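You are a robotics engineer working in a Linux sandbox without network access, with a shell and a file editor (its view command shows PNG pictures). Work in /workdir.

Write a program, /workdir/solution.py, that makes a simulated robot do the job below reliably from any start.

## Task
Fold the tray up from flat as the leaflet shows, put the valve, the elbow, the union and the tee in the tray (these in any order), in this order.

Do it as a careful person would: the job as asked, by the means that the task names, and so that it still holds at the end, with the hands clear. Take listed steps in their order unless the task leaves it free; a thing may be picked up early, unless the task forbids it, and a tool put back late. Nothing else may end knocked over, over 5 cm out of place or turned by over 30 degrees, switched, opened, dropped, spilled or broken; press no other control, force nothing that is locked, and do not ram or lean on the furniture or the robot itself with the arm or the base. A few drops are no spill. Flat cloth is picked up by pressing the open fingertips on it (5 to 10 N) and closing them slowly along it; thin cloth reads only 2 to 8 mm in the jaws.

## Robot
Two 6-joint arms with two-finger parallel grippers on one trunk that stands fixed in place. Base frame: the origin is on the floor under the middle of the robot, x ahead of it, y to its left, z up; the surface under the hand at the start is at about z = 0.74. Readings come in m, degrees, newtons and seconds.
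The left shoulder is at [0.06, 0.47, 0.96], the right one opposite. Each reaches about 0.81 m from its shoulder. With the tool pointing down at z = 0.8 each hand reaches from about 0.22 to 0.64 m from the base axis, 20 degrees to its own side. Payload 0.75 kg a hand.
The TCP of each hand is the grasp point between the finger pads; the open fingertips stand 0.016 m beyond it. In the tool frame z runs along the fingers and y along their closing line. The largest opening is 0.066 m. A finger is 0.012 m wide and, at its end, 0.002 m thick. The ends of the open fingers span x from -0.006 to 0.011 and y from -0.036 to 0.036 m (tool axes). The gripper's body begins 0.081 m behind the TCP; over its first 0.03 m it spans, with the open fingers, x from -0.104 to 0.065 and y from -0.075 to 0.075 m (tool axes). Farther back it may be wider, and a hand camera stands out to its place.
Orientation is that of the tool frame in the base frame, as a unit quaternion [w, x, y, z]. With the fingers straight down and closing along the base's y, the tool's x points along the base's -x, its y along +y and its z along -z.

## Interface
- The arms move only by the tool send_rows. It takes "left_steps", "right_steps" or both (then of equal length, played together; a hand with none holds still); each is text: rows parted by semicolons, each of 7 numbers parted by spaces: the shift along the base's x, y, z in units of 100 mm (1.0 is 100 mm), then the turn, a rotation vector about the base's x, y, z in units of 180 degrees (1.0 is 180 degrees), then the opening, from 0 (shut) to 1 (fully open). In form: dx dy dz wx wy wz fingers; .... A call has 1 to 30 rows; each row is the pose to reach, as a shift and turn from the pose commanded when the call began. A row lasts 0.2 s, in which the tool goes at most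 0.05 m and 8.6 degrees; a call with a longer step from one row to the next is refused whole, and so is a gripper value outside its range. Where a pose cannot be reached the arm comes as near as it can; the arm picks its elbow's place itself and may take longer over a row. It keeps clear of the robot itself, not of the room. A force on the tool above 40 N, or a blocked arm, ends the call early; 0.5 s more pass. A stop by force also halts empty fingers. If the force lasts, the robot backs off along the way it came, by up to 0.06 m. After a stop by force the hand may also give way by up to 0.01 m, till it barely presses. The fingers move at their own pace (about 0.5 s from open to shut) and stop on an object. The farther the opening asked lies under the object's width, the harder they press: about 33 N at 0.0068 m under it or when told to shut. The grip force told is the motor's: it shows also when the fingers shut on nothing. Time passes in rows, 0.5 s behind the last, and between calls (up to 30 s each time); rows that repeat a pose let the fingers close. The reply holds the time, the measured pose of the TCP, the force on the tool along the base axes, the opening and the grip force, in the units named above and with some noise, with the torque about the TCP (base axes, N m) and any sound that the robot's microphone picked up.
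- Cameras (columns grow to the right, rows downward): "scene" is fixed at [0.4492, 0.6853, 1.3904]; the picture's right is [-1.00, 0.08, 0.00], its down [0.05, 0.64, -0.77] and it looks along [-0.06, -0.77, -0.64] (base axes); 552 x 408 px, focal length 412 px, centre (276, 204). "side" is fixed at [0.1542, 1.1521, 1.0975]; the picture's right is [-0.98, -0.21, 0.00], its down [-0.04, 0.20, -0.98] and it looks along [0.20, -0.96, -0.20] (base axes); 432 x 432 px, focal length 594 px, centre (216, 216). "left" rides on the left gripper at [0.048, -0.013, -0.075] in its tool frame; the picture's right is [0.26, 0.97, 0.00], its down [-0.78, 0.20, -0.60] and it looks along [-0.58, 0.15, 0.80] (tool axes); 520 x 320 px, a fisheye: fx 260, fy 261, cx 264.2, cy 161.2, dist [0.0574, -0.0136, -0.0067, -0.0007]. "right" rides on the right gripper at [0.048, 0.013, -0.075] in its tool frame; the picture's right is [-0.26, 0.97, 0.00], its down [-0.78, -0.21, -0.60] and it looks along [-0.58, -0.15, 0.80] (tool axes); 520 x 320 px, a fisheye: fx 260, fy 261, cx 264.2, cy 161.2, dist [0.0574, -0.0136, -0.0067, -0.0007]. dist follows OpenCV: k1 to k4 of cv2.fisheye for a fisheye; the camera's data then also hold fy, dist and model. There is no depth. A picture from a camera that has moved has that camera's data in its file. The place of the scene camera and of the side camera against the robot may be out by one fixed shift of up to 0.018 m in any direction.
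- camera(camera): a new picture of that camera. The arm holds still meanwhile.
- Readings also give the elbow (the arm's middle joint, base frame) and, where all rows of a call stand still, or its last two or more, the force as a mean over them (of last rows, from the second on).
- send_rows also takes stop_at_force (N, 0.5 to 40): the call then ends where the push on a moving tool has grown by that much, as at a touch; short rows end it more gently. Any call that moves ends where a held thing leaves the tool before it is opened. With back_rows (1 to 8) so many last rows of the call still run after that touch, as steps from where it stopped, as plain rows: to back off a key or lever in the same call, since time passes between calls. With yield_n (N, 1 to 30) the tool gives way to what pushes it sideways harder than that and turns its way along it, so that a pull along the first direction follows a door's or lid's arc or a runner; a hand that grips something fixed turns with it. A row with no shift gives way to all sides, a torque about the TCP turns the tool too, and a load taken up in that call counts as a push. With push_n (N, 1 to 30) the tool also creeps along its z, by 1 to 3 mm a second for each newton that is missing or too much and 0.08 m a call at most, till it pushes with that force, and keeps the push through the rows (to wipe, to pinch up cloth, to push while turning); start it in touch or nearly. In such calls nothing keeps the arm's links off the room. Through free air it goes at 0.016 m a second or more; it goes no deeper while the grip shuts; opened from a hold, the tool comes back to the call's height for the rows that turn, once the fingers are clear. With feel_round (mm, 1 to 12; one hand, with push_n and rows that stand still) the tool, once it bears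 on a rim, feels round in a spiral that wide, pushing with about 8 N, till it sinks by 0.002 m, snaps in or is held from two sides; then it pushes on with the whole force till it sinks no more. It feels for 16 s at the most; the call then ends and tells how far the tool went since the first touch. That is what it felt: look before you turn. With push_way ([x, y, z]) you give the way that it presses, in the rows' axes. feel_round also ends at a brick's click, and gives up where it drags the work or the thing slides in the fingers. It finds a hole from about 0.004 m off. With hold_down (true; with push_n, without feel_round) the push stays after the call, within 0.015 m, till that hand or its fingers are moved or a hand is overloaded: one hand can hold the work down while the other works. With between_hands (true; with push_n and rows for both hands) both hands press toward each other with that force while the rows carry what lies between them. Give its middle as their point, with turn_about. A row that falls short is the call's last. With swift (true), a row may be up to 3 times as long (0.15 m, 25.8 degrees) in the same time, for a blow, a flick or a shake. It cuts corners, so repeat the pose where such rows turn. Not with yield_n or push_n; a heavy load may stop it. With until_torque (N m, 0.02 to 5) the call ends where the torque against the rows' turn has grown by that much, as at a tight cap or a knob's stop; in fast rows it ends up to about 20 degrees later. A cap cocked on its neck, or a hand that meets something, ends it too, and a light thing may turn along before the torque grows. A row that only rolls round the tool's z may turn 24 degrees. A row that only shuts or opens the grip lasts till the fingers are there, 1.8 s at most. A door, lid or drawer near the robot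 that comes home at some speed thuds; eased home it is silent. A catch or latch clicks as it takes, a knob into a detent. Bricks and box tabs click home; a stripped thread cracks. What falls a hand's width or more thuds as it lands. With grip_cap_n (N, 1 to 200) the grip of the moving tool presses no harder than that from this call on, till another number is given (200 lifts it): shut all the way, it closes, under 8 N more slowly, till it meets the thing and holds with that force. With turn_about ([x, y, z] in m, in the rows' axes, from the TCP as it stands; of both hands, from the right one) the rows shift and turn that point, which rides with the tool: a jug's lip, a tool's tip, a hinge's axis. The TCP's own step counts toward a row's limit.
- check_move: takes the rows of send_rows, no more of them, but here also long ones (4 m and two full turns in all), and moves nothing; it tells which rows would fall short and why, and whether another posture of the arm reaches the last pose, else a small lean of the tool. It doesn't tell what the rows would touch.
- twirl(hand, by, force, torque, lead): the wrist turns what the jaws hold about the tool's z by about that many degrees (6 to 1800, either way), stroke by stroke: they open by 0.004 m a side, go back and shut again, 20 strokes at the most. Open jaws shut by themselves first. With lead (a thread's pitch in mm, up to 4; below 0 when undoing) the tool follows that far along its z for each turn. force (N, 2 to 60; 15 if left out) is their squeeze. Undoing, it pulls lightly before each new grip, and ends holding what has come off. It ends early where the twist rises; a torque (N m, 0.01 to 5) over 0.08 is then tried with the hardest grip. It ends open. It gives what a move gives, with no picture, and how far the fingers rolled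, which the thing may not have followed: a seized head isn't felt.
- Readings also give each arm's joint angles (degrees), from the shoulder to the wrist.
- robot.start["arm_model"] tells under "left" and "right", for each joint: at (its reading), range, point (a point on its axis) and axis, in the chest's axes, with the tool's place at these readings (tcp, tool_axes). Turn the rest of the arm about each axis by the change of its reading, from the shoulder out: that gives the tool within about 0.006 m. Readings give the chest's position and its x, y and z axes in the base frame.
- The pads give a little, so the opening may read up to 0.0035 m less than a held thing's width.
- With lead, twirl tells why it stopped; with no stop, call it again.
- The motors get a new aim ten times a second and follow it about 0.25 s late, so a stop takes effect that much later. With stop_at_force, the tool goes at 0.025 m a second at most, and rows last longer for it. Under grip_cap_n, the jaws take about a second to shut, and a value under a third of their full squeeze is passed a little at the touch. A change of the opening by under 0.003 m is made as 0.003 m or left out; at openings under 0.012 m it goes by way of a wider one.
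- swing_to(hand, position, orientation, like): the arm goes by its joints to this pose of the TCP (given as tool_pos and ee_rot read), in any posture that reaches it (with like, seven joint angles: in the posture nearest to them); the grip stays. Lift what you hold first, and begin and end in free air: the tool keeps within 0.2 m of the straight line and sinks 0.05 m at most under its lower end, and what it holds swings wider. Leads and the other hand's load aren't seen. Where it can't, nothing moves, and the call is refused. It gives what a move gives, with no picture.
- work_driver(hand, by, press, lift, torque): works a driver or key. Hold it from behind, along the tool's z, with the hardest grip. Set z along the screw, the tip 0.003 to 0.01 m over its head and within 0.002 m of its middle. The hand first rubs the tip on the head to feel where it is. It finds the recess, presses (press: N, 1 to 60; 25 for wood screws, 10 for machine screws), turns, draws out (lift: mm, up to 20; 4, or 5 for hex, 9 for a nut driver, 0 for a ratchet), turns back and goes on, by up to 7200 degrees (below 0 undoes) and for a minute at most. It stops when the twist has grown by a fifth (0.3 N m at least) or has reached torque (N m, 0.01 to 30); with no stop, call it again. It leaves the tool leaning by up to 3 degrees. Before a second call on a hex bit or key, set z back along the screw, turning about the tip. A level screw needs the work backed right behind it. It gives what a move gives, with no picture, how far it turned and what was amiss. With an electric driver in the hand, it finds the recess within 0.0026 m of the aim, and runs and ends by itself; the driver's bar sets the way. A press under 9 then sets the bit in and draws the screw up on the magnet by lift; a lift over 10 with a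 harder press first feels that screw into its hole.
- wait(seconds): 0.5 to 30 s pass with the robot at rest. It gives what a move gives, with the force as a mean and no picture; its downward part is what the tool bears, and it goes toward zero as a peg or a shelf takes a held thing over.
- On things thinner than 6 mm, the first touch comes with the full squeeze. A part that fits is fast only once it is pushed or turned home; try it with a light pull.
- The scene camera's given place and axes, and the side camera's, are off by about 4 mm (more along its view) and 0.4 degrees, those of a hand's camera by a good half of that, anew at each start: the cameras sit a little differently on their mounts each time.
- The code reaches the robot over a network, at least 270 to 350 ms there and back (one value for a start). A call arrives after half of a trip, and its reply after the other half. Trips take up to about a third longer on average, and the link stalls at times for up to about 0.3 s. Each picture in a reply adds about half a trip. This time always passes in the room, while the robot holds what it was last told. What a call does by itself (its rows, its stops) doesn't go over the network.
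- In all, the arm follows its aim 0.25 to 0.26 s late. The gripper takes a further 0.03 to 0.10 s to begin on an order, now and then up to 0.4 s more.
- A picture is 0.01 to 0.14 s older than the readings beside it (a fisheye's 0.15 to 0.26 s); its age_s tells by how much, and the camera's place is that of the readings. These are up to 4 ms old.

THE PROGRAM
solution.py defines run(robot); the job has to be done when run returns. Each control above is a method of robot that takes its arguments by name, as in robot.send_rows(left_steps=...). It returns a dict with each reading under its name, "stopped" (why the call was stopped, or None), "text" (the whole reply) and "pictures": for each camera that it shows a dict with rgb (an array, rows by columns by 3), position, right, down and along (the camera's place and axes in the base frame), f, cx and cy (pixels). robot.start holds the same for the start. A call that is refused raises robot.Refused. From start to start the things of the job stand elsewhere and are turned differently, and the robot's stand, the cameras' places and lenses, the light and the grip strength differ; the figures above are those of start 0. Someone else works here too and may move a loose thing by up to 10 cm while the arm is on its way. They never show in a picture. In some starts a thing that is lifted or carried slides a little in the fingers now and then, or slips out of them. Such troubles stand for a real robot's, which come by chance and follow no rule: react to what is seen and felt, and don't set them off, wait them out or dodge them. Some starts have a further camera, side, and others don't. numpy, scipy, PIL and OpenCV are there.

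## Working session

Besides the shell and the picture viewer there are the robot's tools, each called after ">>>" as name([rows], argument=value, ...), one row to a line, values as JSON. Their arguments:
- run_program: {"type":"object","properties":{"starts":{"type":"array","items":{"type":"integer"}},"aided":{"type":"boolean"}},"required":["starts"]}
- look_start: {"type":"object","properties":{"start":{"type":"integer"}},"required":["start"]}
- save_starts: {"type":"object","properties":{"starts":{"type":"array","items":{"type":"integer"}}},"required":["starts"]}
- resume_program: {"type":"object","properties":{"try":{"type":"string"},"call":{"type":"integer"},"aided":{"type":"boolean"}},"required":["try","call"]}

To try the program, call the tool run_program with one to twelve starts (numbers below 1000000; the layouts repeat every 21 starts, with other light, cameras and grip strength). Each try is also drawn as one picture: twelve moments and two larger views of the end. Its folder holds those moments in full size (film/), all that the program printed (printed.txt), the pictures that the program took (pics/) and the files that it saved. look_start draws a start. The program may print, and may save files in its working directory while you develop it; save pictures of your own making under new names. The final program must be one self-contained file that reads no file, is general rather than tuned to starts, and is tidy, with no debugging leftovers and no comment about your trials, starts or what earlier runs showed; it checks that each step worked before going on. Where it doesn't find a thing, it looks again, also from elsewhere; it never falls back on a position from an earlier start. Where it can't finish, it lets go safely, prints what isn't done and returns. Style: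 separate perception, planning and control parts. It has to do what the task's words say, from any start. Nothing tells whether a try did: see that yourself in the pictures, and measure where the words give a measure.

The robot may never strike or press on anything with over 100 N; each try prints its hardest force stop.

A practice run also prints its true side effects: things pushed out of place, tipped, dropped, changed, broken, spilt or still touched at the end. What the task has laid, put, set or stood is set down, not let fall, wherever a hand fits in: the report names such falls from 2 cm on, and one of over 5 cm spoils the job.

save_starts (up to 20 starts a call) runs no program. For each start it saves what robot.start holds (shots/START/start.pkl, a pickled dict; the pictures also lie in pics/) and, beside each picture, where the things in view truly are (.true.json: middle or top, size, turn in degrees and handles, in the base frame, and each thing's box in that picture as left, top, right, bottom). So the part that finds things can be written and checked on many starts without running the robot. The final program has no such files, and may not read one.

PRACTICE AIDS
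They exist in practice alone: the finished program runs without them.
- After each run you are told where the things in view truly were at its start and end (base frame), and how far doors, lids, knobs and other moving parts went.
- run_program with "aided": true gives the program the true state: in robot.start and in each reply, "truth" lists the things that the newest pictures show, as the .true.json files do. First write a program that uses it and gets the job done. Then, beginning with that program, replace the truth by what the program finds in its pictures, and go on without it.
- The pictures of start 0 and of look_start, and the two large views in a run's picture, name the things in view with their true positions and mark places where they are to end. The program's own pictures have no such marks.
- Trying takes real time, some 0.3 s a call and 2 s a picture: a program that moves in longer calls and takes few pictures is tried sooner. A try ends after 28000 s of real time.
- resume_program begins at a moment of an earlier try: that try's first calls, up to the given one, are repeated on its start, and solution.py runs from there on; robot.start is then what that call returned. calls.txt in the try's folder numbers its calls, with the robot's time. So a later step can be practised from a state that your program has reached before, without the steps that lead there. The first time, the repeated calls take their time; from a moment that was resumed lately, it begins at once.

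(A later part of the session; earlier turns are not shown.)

```bash
cd /workdir; cat src/5_job.py
```

```text
# ======================================================================================
# The job
# ======================================================================================

LIGHT_HOLD, MOST_HOLD = 12, 27


class Job:
    def __init__(self, robot):
        self.hands, self.tracker = Hands(robot), Tracker()
        self.table_edge, self.survey_views, self.holder = None, [], None
        self.seen, self.tucked, self.latched, self.upset = {}, set(), set(), False

    @property
    def tray(self):
        return self.tracker.tray()

    def until(self, done, attempt, tries, failure):
        """Repeat an attempt, given the number of its try, till a check says that it has worked."""
        for number in range(tries + 1):
            try:
                if self.upset:
                    self.withdraw()
                    self.look(self.loose_groups())
                    self.upset = False
                if done():
                    return
                if number < tries:
                    attempt(number)
            except Trouble as trouble:
                print(f"Setback: {trouble}.")
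                self.upset = True
        raise Trouble(failure)

    def withdraw(self):
        """Loosen the fingers and lift the hands straight off the work, the one that holds it down last."""
        self.hands.start_afresh()
        holder, self.holder = self.holder, None
        if holder:
            self.hands.move({holder: [self.hands.arm[holder].goal._replace(force=-LIGHT_HOLD * Z)]})
        for hand in sorted(SIDE, key=lambda hand: hand == holder):
            arm = self.hands.arm[hand]
            if 0.004 < arm.opening < 0.06:
                self.hands.grip(hand, arm.opening + 0.012)
            self.hands.move({hand: [raised(arm.goal, 0), raised(arm.goal, max(0, TABLE + 0.12 - arm.goal.place[2]))]}, 0.015)

    # ---------------------------------------------------------------- looking

    def views(self, *cameras):
        views = [self.hands.picture(camera) for camera in cameras]
        for view in views:
            self.tracker.aim(view)
            view.learn_colours()
            if self.table_edge:
                view.ignore_floor(self.table_edge)
        return views

    def views_from(self, station):
        self.hands.move(self.hands.routes({hand: survey_pose(end, *station) for hand, end in SIDE.items()}))
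        return self.views("left", "right", "scene")

    def fit(self, views, groups):
        good = self.tracker.update(views, groups)
        for hand, arm in self.hands.arm.items():
            arm.offsets = self.tracker.joint_offsets(hand).copy()
        return good

    def find_tray(self, groups=()):
        """Search the whole table for the tray, from one station after another."""
        for station in SURVEY:
            views = self.views_from(station)
            if self.fit(views, groups):
                return views
        raise Trouble("the tray is not to be seen")

    def look(self, groups=()):
        """See where the tray stands now, and how far the given groups of hinges are bent."""
        for height in (0.17, 0.21, 0.17):
            ways = {hand: lookout(self.tray, end, height) for hand, end in SIDE.items()}
            if not all(self.hands.arm[hand].reaches(way) for hand, way in ways.items()):
                return self.find_tray(groups)
            self.hands.move(self.hands.routes(ways))
            self.tracker.loosen()
            views = self.views("left", "right")
            if self.fit(views, groups):
                return views
            self.find_tray(groups)
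        raise Trouble("the tray's shape cannot be made out")

    def loose_groups(self):
        """The groups of hinges that no latched end wall holds fast."""
        return [group for group in HINGE_GROUPS if not (self.latched if group[0] == "wall" else group[1] in self.latched)]

    def sightings(self, views):
        return [fitting for view in views for fitting in sightings(view, self.tray)]

    def find_fittings(self, views):
        """Find the fittings whose place is not known, in these views or else from one station after another."""
        found = self.sightings(views)
        for station in SURVEY:
            best = identify(found, self.seen)
            if all(kind in self.seen or kind in best and best[kind].score > SURE_SCORE for kind in FITTINGS):
                break
            found += self.sightings(self.views_from(station))
        self.seen = identify(found, self.seen)

    def survey(self):
        self.hands.start_afresh()
        self.survey_views = self.find_tray() + self.views_from(SURVEY[1]) + self.views_from(SURVEY[2])
        self.table_edge = find_table_edge(self.survey_views)
        self.find_fittings(self.survey_views)

    # ---------------------------------------------------------------- folding

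    def slide_tray(self, goal):
        paths = {hand: slide_path(arm, self.tray, goal) for hand, arm in self.hands.arm.items()}
        self.hands.reach(self.hands.routes({hand: raised(path[0], 0.015) for hand, path in paths.items()}))
        self.hands.press({hand: path[0] for hand, path in paths.items()})
        self.hands.move({hand: path + [raised(path[-1], 0), raised(path[-1], 0.02)] for hand, path in paths.items()}, 0.006)
        self.tracker.expect_place([*goal.middle[:2], goal.yaw])
        self.look()

    def place_tray(self, shift=0.012, yaw=4):
        goal = work_place(self.table_edge)
        for _ in range(4):
            if norm(self.tray.middle - goal.middle) > shift or abs(self.tray.yaw - goal.yaw) > yaw:
                self.slide_tray(goal)

    def perform(self, plan, *which):
        """Carry out one fold, cut short once both tabs of a flap have clicked. Tells how far the hand fell short."""
        hands = self.hands
        self.place_tray(0.05, 18)
        if not within_reach(hands.arm, plan, self.tray, *which):
            self.place_tray(0.012, 7)
        fold = within_reach(hands.arm, plan, self.tray, *which) or plan(self.tray, *which, 1)
        hands.reach(hands.routes({fold.holder: raised(fold.hold, 0.015), fold.worker: fold.ready}))
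        self.holder, light = fold.holder, fold.hold._replace(force=-LIGHT_HOLD * Z)
        hands.press({fold.holder: light})
        spare = max(0.0, MOST_HOLD - norm(hands.arm[fold.holder].force))
        hands.move({fold.holder: [fold.hold._replace(force=np.maximum(fold.hold.force, light.force - spare * Z))]}, 0.012)
        for stroke in fold.strokes:
            hands.move({fold.worker: stroke.path}, stroke.step)
            if hands.clicks >= 2:
                break
            if stroke.firm:
                hands.bear_on(fold.worker, stroke.dwell)
            elif stroke.dwell:
                hands.wait(stroke.dwell)
        short = hands.arm[fold.worker].miss()
        hands.move({fold.holder: [light], fold.worker: fold.leave or [raised(hands.arm[fold.worker].goal, 0.03)]}, 0.015)
        self.holder = None
        hands.move({fold.holder: [raised(fold.hold, 0), raised(fold.hold, 0.025)]}, step=0.008)
        return short

    def crease_walls(self):
        def flat():
            return [side for side in HAND if self.tray.angle["wall", side] < WALL_STARTED]

        def attempt(number):
            if len(flat()) == 2:
                self.place_tray()
            side = flat()[number % len(flat())]
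            self.perform(crease_wall, side)
            self.look([("wall", side)])

        self.until(lambda: not flat(), attempt, 10, "a long wall would not come off the table")

    def raise_wall(self, side):
        def attempt(number):
            self.perform(raise_wall, side, 159 + 4 * number)
            for end in HAND:
                self.tracker.expect_angle(("ear", end, side), -30, 12)
            self.look([("wall", side), ("ear", 1, side), ("ear", -1, side)])

        self.until(lambda: self.tray.angle["wall", side] > 88, attempt, 4, "a long wall would not stay up")

    def fold_ear(self, end, side):
        def attempt(_):
            went_round = self.perform(fold_ear, end, side) < 0.008
            self.tracker.expect_angle(("ear", end, side), 82 if went_round else 0, 6)
            self.look([("wall", side), ("ear", end, side)])
            if went_round and self.tray.angle["ear", end, side] > 60:
                self.tucked.add((end, side))

        self.until(lambda: (end, side) in self.tucked, attempt, 4, "an ear would not fold in")

    def fold_end(self, end):
        def attempt(number):
            if self.tray.is_doubled(end):
                plan = press_flap if number % 2 else pinch_flap
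            else:
                self.hands.clicks = 0
                plan = (roll_flap if self.tray.angle["outer", end] > 35 else
                        raise_flap if self.tray.flap_height(end) > 0.012 else crease_flap)
            self.perform(plan, end)
            self.look([("flap", end)])

        self.until(lambda: self.tray.is_doubled(end) and self.hands.clicks >= 2, attempt, 14, "an end wall would not latch")
        self.hands.clicks = 0
        self.latched.add(end)

    # ---------------------------------------------------------------- moving the fittings

    def approach(self, kind, plan):
        """Bring a hand over a fitting, and look from there till both agree. Gives the grasp."""
        for _ in range(6):
            if kind not in self.seen:
                self.find_fittings([])
            if kind not in self.seen:
                raise Trouble(f"the {kind} is not to be seen")
            grasp = plan(self.seen[kind])
            if grasp is None:
                return None
            idle = HAND[-SIDE[grasp.hand]]
            self.hands.move(self.hands.routes({idle: survey_pose(SIDE[idle], *SURVEY[1])}))
            self.hands.reach(self.hands.routes({grasp.hand: hover(grasp.pick)}))
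            expected = self.seen.pop(kind)
            fresh = identify([fitting for fitting in self.sightings(self.views(grasp.hand)) if may_be(fitting, expected)], {})
            self.seen = identify(self.seen.values(), fresh)
            again = kind in fresh and plan(fresh[kind])
            if again and again.hand == grasp.hand and is_close(again.pick, grasp.pick):
                return again
        raise Trouble(f"the {kind} is seen in ever new places")

    def set_down(self, hand, way):
        arm, way = self.hands.arm[hand], way._replace(grip=0.0)
        self.hands.reach({hand: over_to(arm.goal, raised(way, CARRY), CARRY)})
        self.hands.lower(hand, way)
        held = arm.is_holding()
        self.hands.grip(hand, arm.opening + 0.012)
        self.hands.move({hand: [shifted(arm.goal, -0.03 * way.rot[:, 2]), raised(arm.goal, CARRY)]}, 0.015)
        return held

    def transfer(self, kind, grasp):
        """Take a fitting and set it down. Tells whether it stayed in the fingers all the way."""
        hands, hand, arm = self.hands, grasp.hand, self.hands.arm[grasp.hand]
        fitting = self.seen.pop(kind)
        hands.reach({hand: [hover(grasp.pick)]})
        hands.move({hand: [grasp.pick]}, 0.012)
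        hands.grip(hand, 0)
        if not arm.is_holding():
            raise Trouble(f"the fingers missed the {kind}")
        try:
            hands.move({hand: [raised(arm.goal, 0.02)]}, 0.01)
            held = self.set_down(hand, grasp.put)
        except Trouble:
            hands.start_afresh()
            self.set_down(hand, grasp.pick)
            raise
        if held:
            self.seen[kind] = set_down_as(fitting, grasp)
        return held

    def move_aside(self, kind):
        def plan(fitting):
            spots = side_spots(fitting, [other for other in self.seen.values() if other.kind != kind], self.tray, self.table_edge)
            bare = [spot for spot in spots if is_bare(self.survey_views, spot)]
            return aside(self.hands.arm.values(), fitting, bare + [spot for spot in spots if abs(spot[1]) < 0.42])

        self.transfer(kind, self.approach(kind, plan))

    def clear_away(self, kind):
        def is_clear():
            return kind in self.seen and not in_the_way(self.seen[kind].place, self.tray, work_place(self.table_edge))

        self.until(is_clear, lambda _: self.move_aside(kind), 3, f"the {kind} stays in the way")

    def load(self, kind):
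        def plan(fitting):
            others = [other for name, other in self.seen.items() if name != kind and self.tray.holds(other.place)]
            return None if self.tray.holds(fitting.place) else into_tray(self.hands.arm.values(), fitting, self.tray, others)

        def attempt(_):
            grasp = self.approach(kind, plan)
            if grasp:
                self.transfer(kind, grasp)
            elif not self.is_loaded(kind):
                self.move_aside(kind)
            self.count_load()

        self.until(lambda: self.is_loaded(kind), attempt, 5, f"the {kind} could not be put into the tray")

    def is_loaded(self, kind):
        return kind in self.seen and self.tray.holds(self.seen[kind].place)

    def count_load(self):
        """Look into the tray, and forget the place of any fitting that should be there and is not."""
        loaded = [kind for kind in FITTINGS if self.is_loaded(kind)]
        inside = [fitting for fitting in self.sightings(self.look()) if fitting.kind in loaded and self.tray.holds(fitting.place)]
        self.seen = identify(inside, {kind: fitting for kind, fitting in self.seen.items() if kind not in loaded})

    def for_each_fitting(self, step):
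        """Do a step with every fitting; one that gives trouble is tried again after the others."""
        for kind in 2 * list(FITTINGS):
            try:
                step(kind)
            except Trouble as trouble:
                print(f"Passing over: {trouble}.")

    # ---------------------------------------------------------------- the whole

    def steps(self):
        return [self.survey, partial(self.for_each_fitting, self.clear_away), self.crease_walls,
                *[partial(self.raise_wall, side) for side in HAND],
                *[partial(self.fold_ear, end, side) for end in HAND for side in HAND],
                *[partial(self.fold_end, end) for end in HAND], partial(self.for_each_fitting, self.load)]

    def undone(self):
        folded = all(end in self.latched and self.tray.is_doubled(end) for end in HAND)
        return (["the tray is not folded up"] * (not folded)
                + [f"the {kind} is not in the tray" for kind in FITTINGS if not self.is_loaded(kind)])


def run(robot):
    job = Job(robot)
    try:
        for step in job.steps():
            step()
    except (Trouble, robot.Refused) as trouble:
        print(f"Giving up: {trouble}.")
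        job.withdraw()
    undone = job.undone()
    print("Not done: " + "; ".join(undone) + "." if undone else "The tray is folded up and holds all four fittings.")
```

```bash
cd /workdir; sed -n 72,112p src/3_plan.py; cat harness.py; cat dev.sh build.sh ops.py sum.py clear.py
```

```text
# ======================================================================================
# Planning: folding
# ======================================================================================

# One hand holds the tray down while the other goes to `ready`, through its strokes, and leaves.
Fold = namedtuple("Fold", "holder hold worker ready strokes leave")
# It dwells at the end of a stroke for so many seconds, and if firm, presses on till it has got there.
Stroke = namedtuple("Stroke", "path step dwell firm", defaults=(0.012, 0, False))


def arc(outward, angle):
    """The radial and the onward direction of a panel that has risen from `outward`."""
    return outward * cos(angle) + Z * sin(angle), Z * cos(angle) - outward * sin(angle)


def work_place(table_edge):
    """Where both hands can fold the blank, with its near edge clearly on or clearly off the table."""
    return Tray(np.clip(table_edge + (0.15 if table_edge < 0.28 else 0.11), 0.405, 0.435), 0, 15)


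def within_reach(arms, plan, *which):
    """The first variant of a fold that the arms can do, or None; `ease` spares their reach."""
    for ease in (0, 0.5, 1):
        fold = plan(*which, ease)
        ways = [way for stroke in fold.strokes for way in stroke.path[::2] + stroke.path[-1:]]
        if arms[fold.holder].reaches(fold.hold) and arms[fold.worker].reaches(*ways):
            return fold
    return None


def slide_places(start, goal):
    shares = np.linspace(0, 1, 7)[:, None]
    first, last = (np.r_[tray.middle[:2], tray.yaw] for tray in (start, goal))
    return [Tray(*place) for place in first + shares * (last - first)]


def slide_path(arm, start, goal):
    """Fingertips pressed on one half of the tray, as it is slid from start to goal."""
    end, flat = SIDE[arm.name], max(start.angle.values()) < 30
"dev harness: logs calls, saves pictures and checkpoints; not part of the final program"
import sys,os,pickle,traceback,time,numpy as np,cv2
import main as M
np.set_printoptions(precision=4,suppress=True,linewidth=220)
class Proxy:
    def __init__(s,robot,n=0): s.r=robot;s.start=robot.start;s.Refused=robot.Refused;s.n=n;s.truth={};s.seen=[];s.yaw=0;s.t=0;s.tr(robot.start)
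    def tr(s,r):
        for t in r.get('truth',[]): s.truth[t['name']]=t
        s.seen=[t['name'] for t in r.get('truth',[])];s.t=r.get('time',getattr(s,'t',0))
    def __getattr__(s,k):
        f=getattr(s.r,k)
        def g(**kw):
            try: r=f(**kw)
            except s.Refused as e: print('   !! refused',k,str(e)[:200]);raise
            s.n+=1;s.tr(r);s.last=r
            for l in r['text'].split('\n'):
                if l and not l.startswith(('left_','right_','time','chest','left joints','right joints','stops so far')) and k!='camera': print('   !!',s.n,l[:200])
            return r
        return g
    def tray(s):
        "true tray as M.Tray (angles known for seen parts only)"
        T=s.truth
        if 'tray' not in T: return None
        t=T['tray'];yaw=t['yaw']
        for n in('tray front wall','tray back wall'):
            if n in s.seen and t['tilt']<3: ax=T[n]['axis'];yaw=np.degrees(np.arctan2(ax[1],ax[0]))
        ref=getattr(s,'yaw',0);y=(yaw-90-ref+90)%180-90+ref;e=1 if abs((t['yaw']-90-y+180)%360-180)<90 else -1
        tr=M.Tray(*t['centre'][:2],y);E={'right':e,'left':-e};S={'front':e,'back':-e};tr.known=[]
        for n,x in T.items():
            if 'now' not in x: continue
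            w=n.split()[1:]
            k=('wall',S[w[0]]) if w[0] in S else ('ear',E[w[0]],S[w[1]]) if w[-1]=='ear' else ('top',E[w[0]]) if w[-1]=='top' else (w[1],E[w[0]])
            tr.angle[k]=x['now']
            if n in s.seen: tr.known.append(k)
        tr.tilt=t['tilt'];return tr
def fmt(t):
    a=['%.0f'%t.angle[k]+('' if k in getattr(t,'known',M.HINGES) else '?') for k in M.HINGES]
    return '(%.0f %.0f %.1f%s) W %s E %s L %s R %s'%(t.middle[0]*1e3,t.middle[1]*1e3,t.yaw,' t%d'%t.tilt if getattr(t,'tilt',0) else '',' '.join(a[:2]),' '.join(a[2:6]),' '.join(a[6:9]),' '.join(a[9:]))
def overlay(view,tray):
    im=view.rgb.copy();rim=tray.rim()
    for q in view.project(rim.points[rim.plain]): cv2.circle(im,tuple(np.round(q).astype(int)),0,(0,0,255),-1)
    return im
def go(robot,resume=None,at=None,first=0,last=99,verbose=True,extra=None,true_fittings=False):
    sys.stdout=open('log.txt','w',buffering=1);os.makedirs('st',exist_ok=True)
    P=Proxy(robot)
    if resume:
        import glob
        job,P.n,P.truth=pickle.load(open(glob.glob(f'/workdir/runs/{resume}*/st/'+(f'at{at}' if at else f'ck{first}')+'.pkl')[0],'rb'));job.hands.robot=P;P.tr(robot.start)
    if resume:
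        for k,v in vars(M.Job(P)).items(): vars(job).setdefault(k,v)
    if not resume: job=M.Job(P)
    perf=M.Job.perform
    def perf2(self,plan,*which):
        job.hands.robot=None;pickle.dump((job,P.n,P.truth),open(f'st/at{P.n}.pkl','wb'));job.hands.robot=P
        print('-- perform',plan.__name__,which);return perf(self,plan,*which)
    M.Job.perform=perf2
    move,pic,upd=M.Hands.move,M.Hands.picture,M.Tracker.update
    def move2(self,paths,*a,**kw):
        try: move(self,paths,*a,**kw)
        finally:
          if verbose:
            o=f'[{P.n}]';est=job.tracker.tray()
            for h in paths:
                A=self.arm[h];p,R=A.pose();e=np.array([est.u,est.v,M.Z])@(p-A.goal.place)*1e3
                o+=' %s e=%s/%.1f'%(h[0],np.round(e).astype(int),np.degrees(M.norm(M.turn_vector(R@A.goal.rot.T))))
                o+=' d%.0f'%(A.drop*1e3)
                if M.norm(A.goal.force)>0 or M.norm(e)>8:o+=' F=%s'%np.round(np.array([est.u,est.v,M.Z])@P.last[h+'_wrist_force']).astype(int)
            for h,A in self.arm.items():
                if h not in paths and M.norm(A.goal.force)>0 and h+'_wrist_force' in P.last:o+=' H=%s'%np.round(np.array([est.u,est.v,M.Z])@P.last[h+'_wrist_force']).astype(int)
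            t=P.tray();print(o,fmt(t) if t else '',*[f'{h[0]}o={self.arm[h].opening*1e3:.0f}' for h in paths])
    def pic2(self,cam):
        v=pic(self,cam);v.n=P.n;pickle.dump(dict(view=v,cam=cam,pic={'rgb':v.rgb},truth=P.truth,seen=P.seen,tray=P.tray(),state=job.tracker.state,cov=job.tracker.cov) if 0 else dict(cam=cam,pic=P.last['pictures'][cam],mount=v.mount,truth=P.truth,seen=P.seen,tray=P.tray(),state=job.tracker.state,cov=job.tracker.cov),open(f'st/pic{P.n}.pkl','wb'));return v
    def upd2(self,views,*a,**kw):
        s0,c0=self.state.copy(),self.cov.copy()
        g=upd(self,views,*a,**kw);P.yaw=self.tray().yaw;t=P.tray()
        pickle.dump(dict(state=s0,cov=c0,pics=[v.n for v in views],after=self.state.copy(),good=g),open(f'st/fit{P.n}.pkl','wb'))
        for v in views: cv2.imwrite(f'st/ov{v.n}.png',overlay(v,self.tray())[...,::-1])
        print(f'[{P.n}] FIT',g,'%.2f'%self.match,fmt(self.tray()),'\n      true',fmt(t) if t else '');return g
    ff=M.identify
    def ff2(found,known):
        r=ff(found,known);o=''
        for k,f in r.items():
            t=P.truth.get(k)
            if k in known or not isinstance(found,list): continue
            sym={'valve':180,'union':1}.get(k,360)
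            o+=' %s %.2f (%.0f %.0f)'%(k,f.score,*f.place[:2]*1e3)+(' err %.0f/%.0f%s;'%(M.norm(f.place[:2]-t['centre'][:2])*1e3,(f.yaw-t['yaw']+sym/2)%sym-sym/2,' TILT%d'%t['tilt'] if t['tilt']>10 else '') if t else '')
        if o:print(f'[{P.n}] FIND'+o)
        return r
    M.identify=ff2
    M.Hands.move,M.Hands.picture,M.Tracker.update=move2,pic2,upd2
    try:
        for i,step in enumerate(job.steps()):
            if i<first:continue
            job.hands.robot=None;pickle.dump((job,P.n,P.truth),open(f'st/ck{i}.pkl','wb'));job.hands.robot=P
            print(f'== step {i} at call {P.n} t={P.t}')
            if i>last:break
            step()
            if i==0:print('table edge',job.table_edge)
        else:
            job.hands.robot=None;pickle.dump((job,P.n,P.truth),open(f'st/ck{i+1}.pkl','wb'));job.hands.robot=P;print(f'== step {i+1} at call {P.n} t={P.t}')
        print('UNDONE',len(job.undone()))
        if extra: extra(job,P)
    except M.Trouble as e: print('GIVEUP',e)
    except Exception: print('CRASH',*traceback.format_exc().split('\n')[-8:],sep='\n')
    finally: M.Hands.move,M.Hands.picture,M.Tracker.update=move,pic,upd;M.identify=ff;M.Job.perform=perf
# usage: ./dev.sh "args of harness.go"
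cd /workdir; sh build.sh; cat > solution.py <<EOF
import sys;sys.path.insert(0,'/workdir')
import harness
def run(robot): harness.go(robot,$1)
EOF
cd /workdir; cat src/*.py > main.py; python3 -c "import main"
import sys,glob,re
"ops.py RUN PLAN [filter]: the move lines of each such fold, compact"
for r in sorted(glob.glob(f'/workdir/runs/{sys.argv[1]}*')):
    L=open(r+'/log.txt').read().split('\n');on=False
    for l in L:
        if l.startswith('-- perform'):
            on=sys.argv[2] in l.replace(' ','')
            if on:print('#',r.split('/')[-1],l[11:])
        elif ' FIT ' in l and on and seen>4:on=False
        if not on:seen=0;continue
        if re.match(r'\[\d+\] [lr] e=',l):
            seen+=1
            if 'F=' not in l:continue
            l=re.sub(r' [lr]o=\d+| d-?\d+|\?','',l);l=l.replace('-0 ','0 ')
            if len(sys.argv)>3:l=re.sub(sys.argv[3],'',l)
            print(re.sub(r'\s+',' ',l))
        elif '!!' in l:print(l[:90])
import sys,glob,re
"sum.py RUN [lo hi]: compact log; with lo hi all move lines of these calls"
d=glob.glob(f'/workdir/runs/{sys.argv[1]}*')
rng=tuple(map(int,sys.argv[2:4])) if len(sys.argv)>3 else None
for r in sorted(d):
    print('####',r);L=open(r+'/log.txt').read().split('\n');n=0;perf='';prev=''
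    for i,l in enumerate(L):
        if 'stops so far' in l: continue
        m=re.match(r'\s*(?:!! |\[)(\d+)',l)
        if m:n=int(m.group(1))
        if rng:
            if rng[0]<=n<=rng[1]:print(l[:170])
            continue
        if re.match(r'\[\d+\] [lr] e=',l) or l.startswith(('      true','==')):continue
        if l.startswith('-- perform'):perf=l[11:].replace(' ','');continue
        if ' FIT ' in l:
            t=L[i+1].replace('      true','').replace('?','').replace('-0 ','0 ')
            num=lambda s:[float(x) for x in re.findall(r'-?[\d.]+',re.sub(r' t\d+','',s))];e=num(l[l.index('('):]);tt=num(t) if t.strip() else e;names='x y yaw W+ W- E++ E+- E-+ E--'.split()
            bad=[f'{k}={a:.0f}' for k,a,b,tol in zip(names,e,tt,(6,6,3,4,4,20,20,20,20)) if abs(a-b)>tol]
            print(f'[{n}]',perf,'' if 'True' in l else 'NOFIT',t,'EST '+' '.join(bad) if bad else '');perf='';continue
        if ' FIND ' in l:
            l=re.sub(r' \([-0-9 ]*\) err','',l)
            if l==prev:continue
            prev=l
        print(re.sub(r'\(the readings.*|; the commanded.*','',l)[:140])
import numpy as np,itertools
from scipy.spatial import cKDTree
import main as M
def box(x,y,z,s=0.005):
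    g=[np.linspace(a,b,max(2,int((b-a)/s)+1)) for a,b in(x,y,z)]
    P=np.stack(np.meshgrid(*g),-1).reshape(-1,3)
    on=np.zeros(len(P),bool)
    for k in range(3):on|=(P[:,k]==g[k][0])|(P[:,k]==g[k][-1])
    return P[on]
def parts(grip):
    o=grip*0.033;F=[]
    for d in np.arange(0,0.091,0.005):
        k=min(d,0.065)
        for sgn in(1,-1):
            F.append(box((-0.006-0.34*k,0.006+0.43*k),sorted((sgn*o,sgn*(o+0.002+0.4*k))),(0.016-d,0.016-d+1e-4)))
    return dict(finger=np.vstack(F),bar=box((-0.022,0.046),(-0.075,0.075),(-0.105,-0.074)),dummy=np.vstack([box((-0.104,-0.06),(-0.024,0.024),(-0.111,-0.081)),box((-0.12,-0.02),(-0.024,0.024),(-0.15,-0.105))]),
       body=box((-0.035,0.035),(-0.04,0.04),(-0.22,-0.105)),cam=box((0.035,0.065),(-0.03,0.03),(-0.105,-0.07)))
def world(w): return {k:w.place+p@w.rot.T for k,p in parts(w.grip).items()}
def clearance(fold):
    H={k:cKDTree(p) for k,p in world(fold.hold).items()};best=(9,)
    ways=[fold.ready]+[w for s in fold.strokes for w in s.path]+list(fold.leave)
    for i,w in enumerate(ways):
        for k,p in world(w).items():
            for hk,t in H.items():
                d=t.query(p)[0].min()
                if d<best[0]:best=(d,i,len(ways),'worker '+k,'holder '+hk)
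    return best
if __name__=='__main__':
    def T(**a):
        t=M.Tray(0.42,0,15)
        for k in t.angle:t.angle[k]=a.get(k[0],0)
        return t
    for ease in(0,1):
      for name,t,whiches in(('crease_wall',T(),[(1,),(-1,)]),('raise_wall',T(wall=20),[(1,160),(-1,160)]),('fold_ear',T(wall=90,ear=-39),[(1,1),(1,-1)]),('crease_flap',T(wall=85,ear=85),[(1,)]),('raise_flap',T(wall=85,top=20),[(1,)]),('roll_flap',T(wall=85,outer=50),[(1,),(-1,)]),('press_flap',T(),[(1,)])):
        for w in whiches:
            c=clearance(getattr(M,name)(t,*w,ease));print(name,w,ease,round(c[0]*1e3),c[1:])
```

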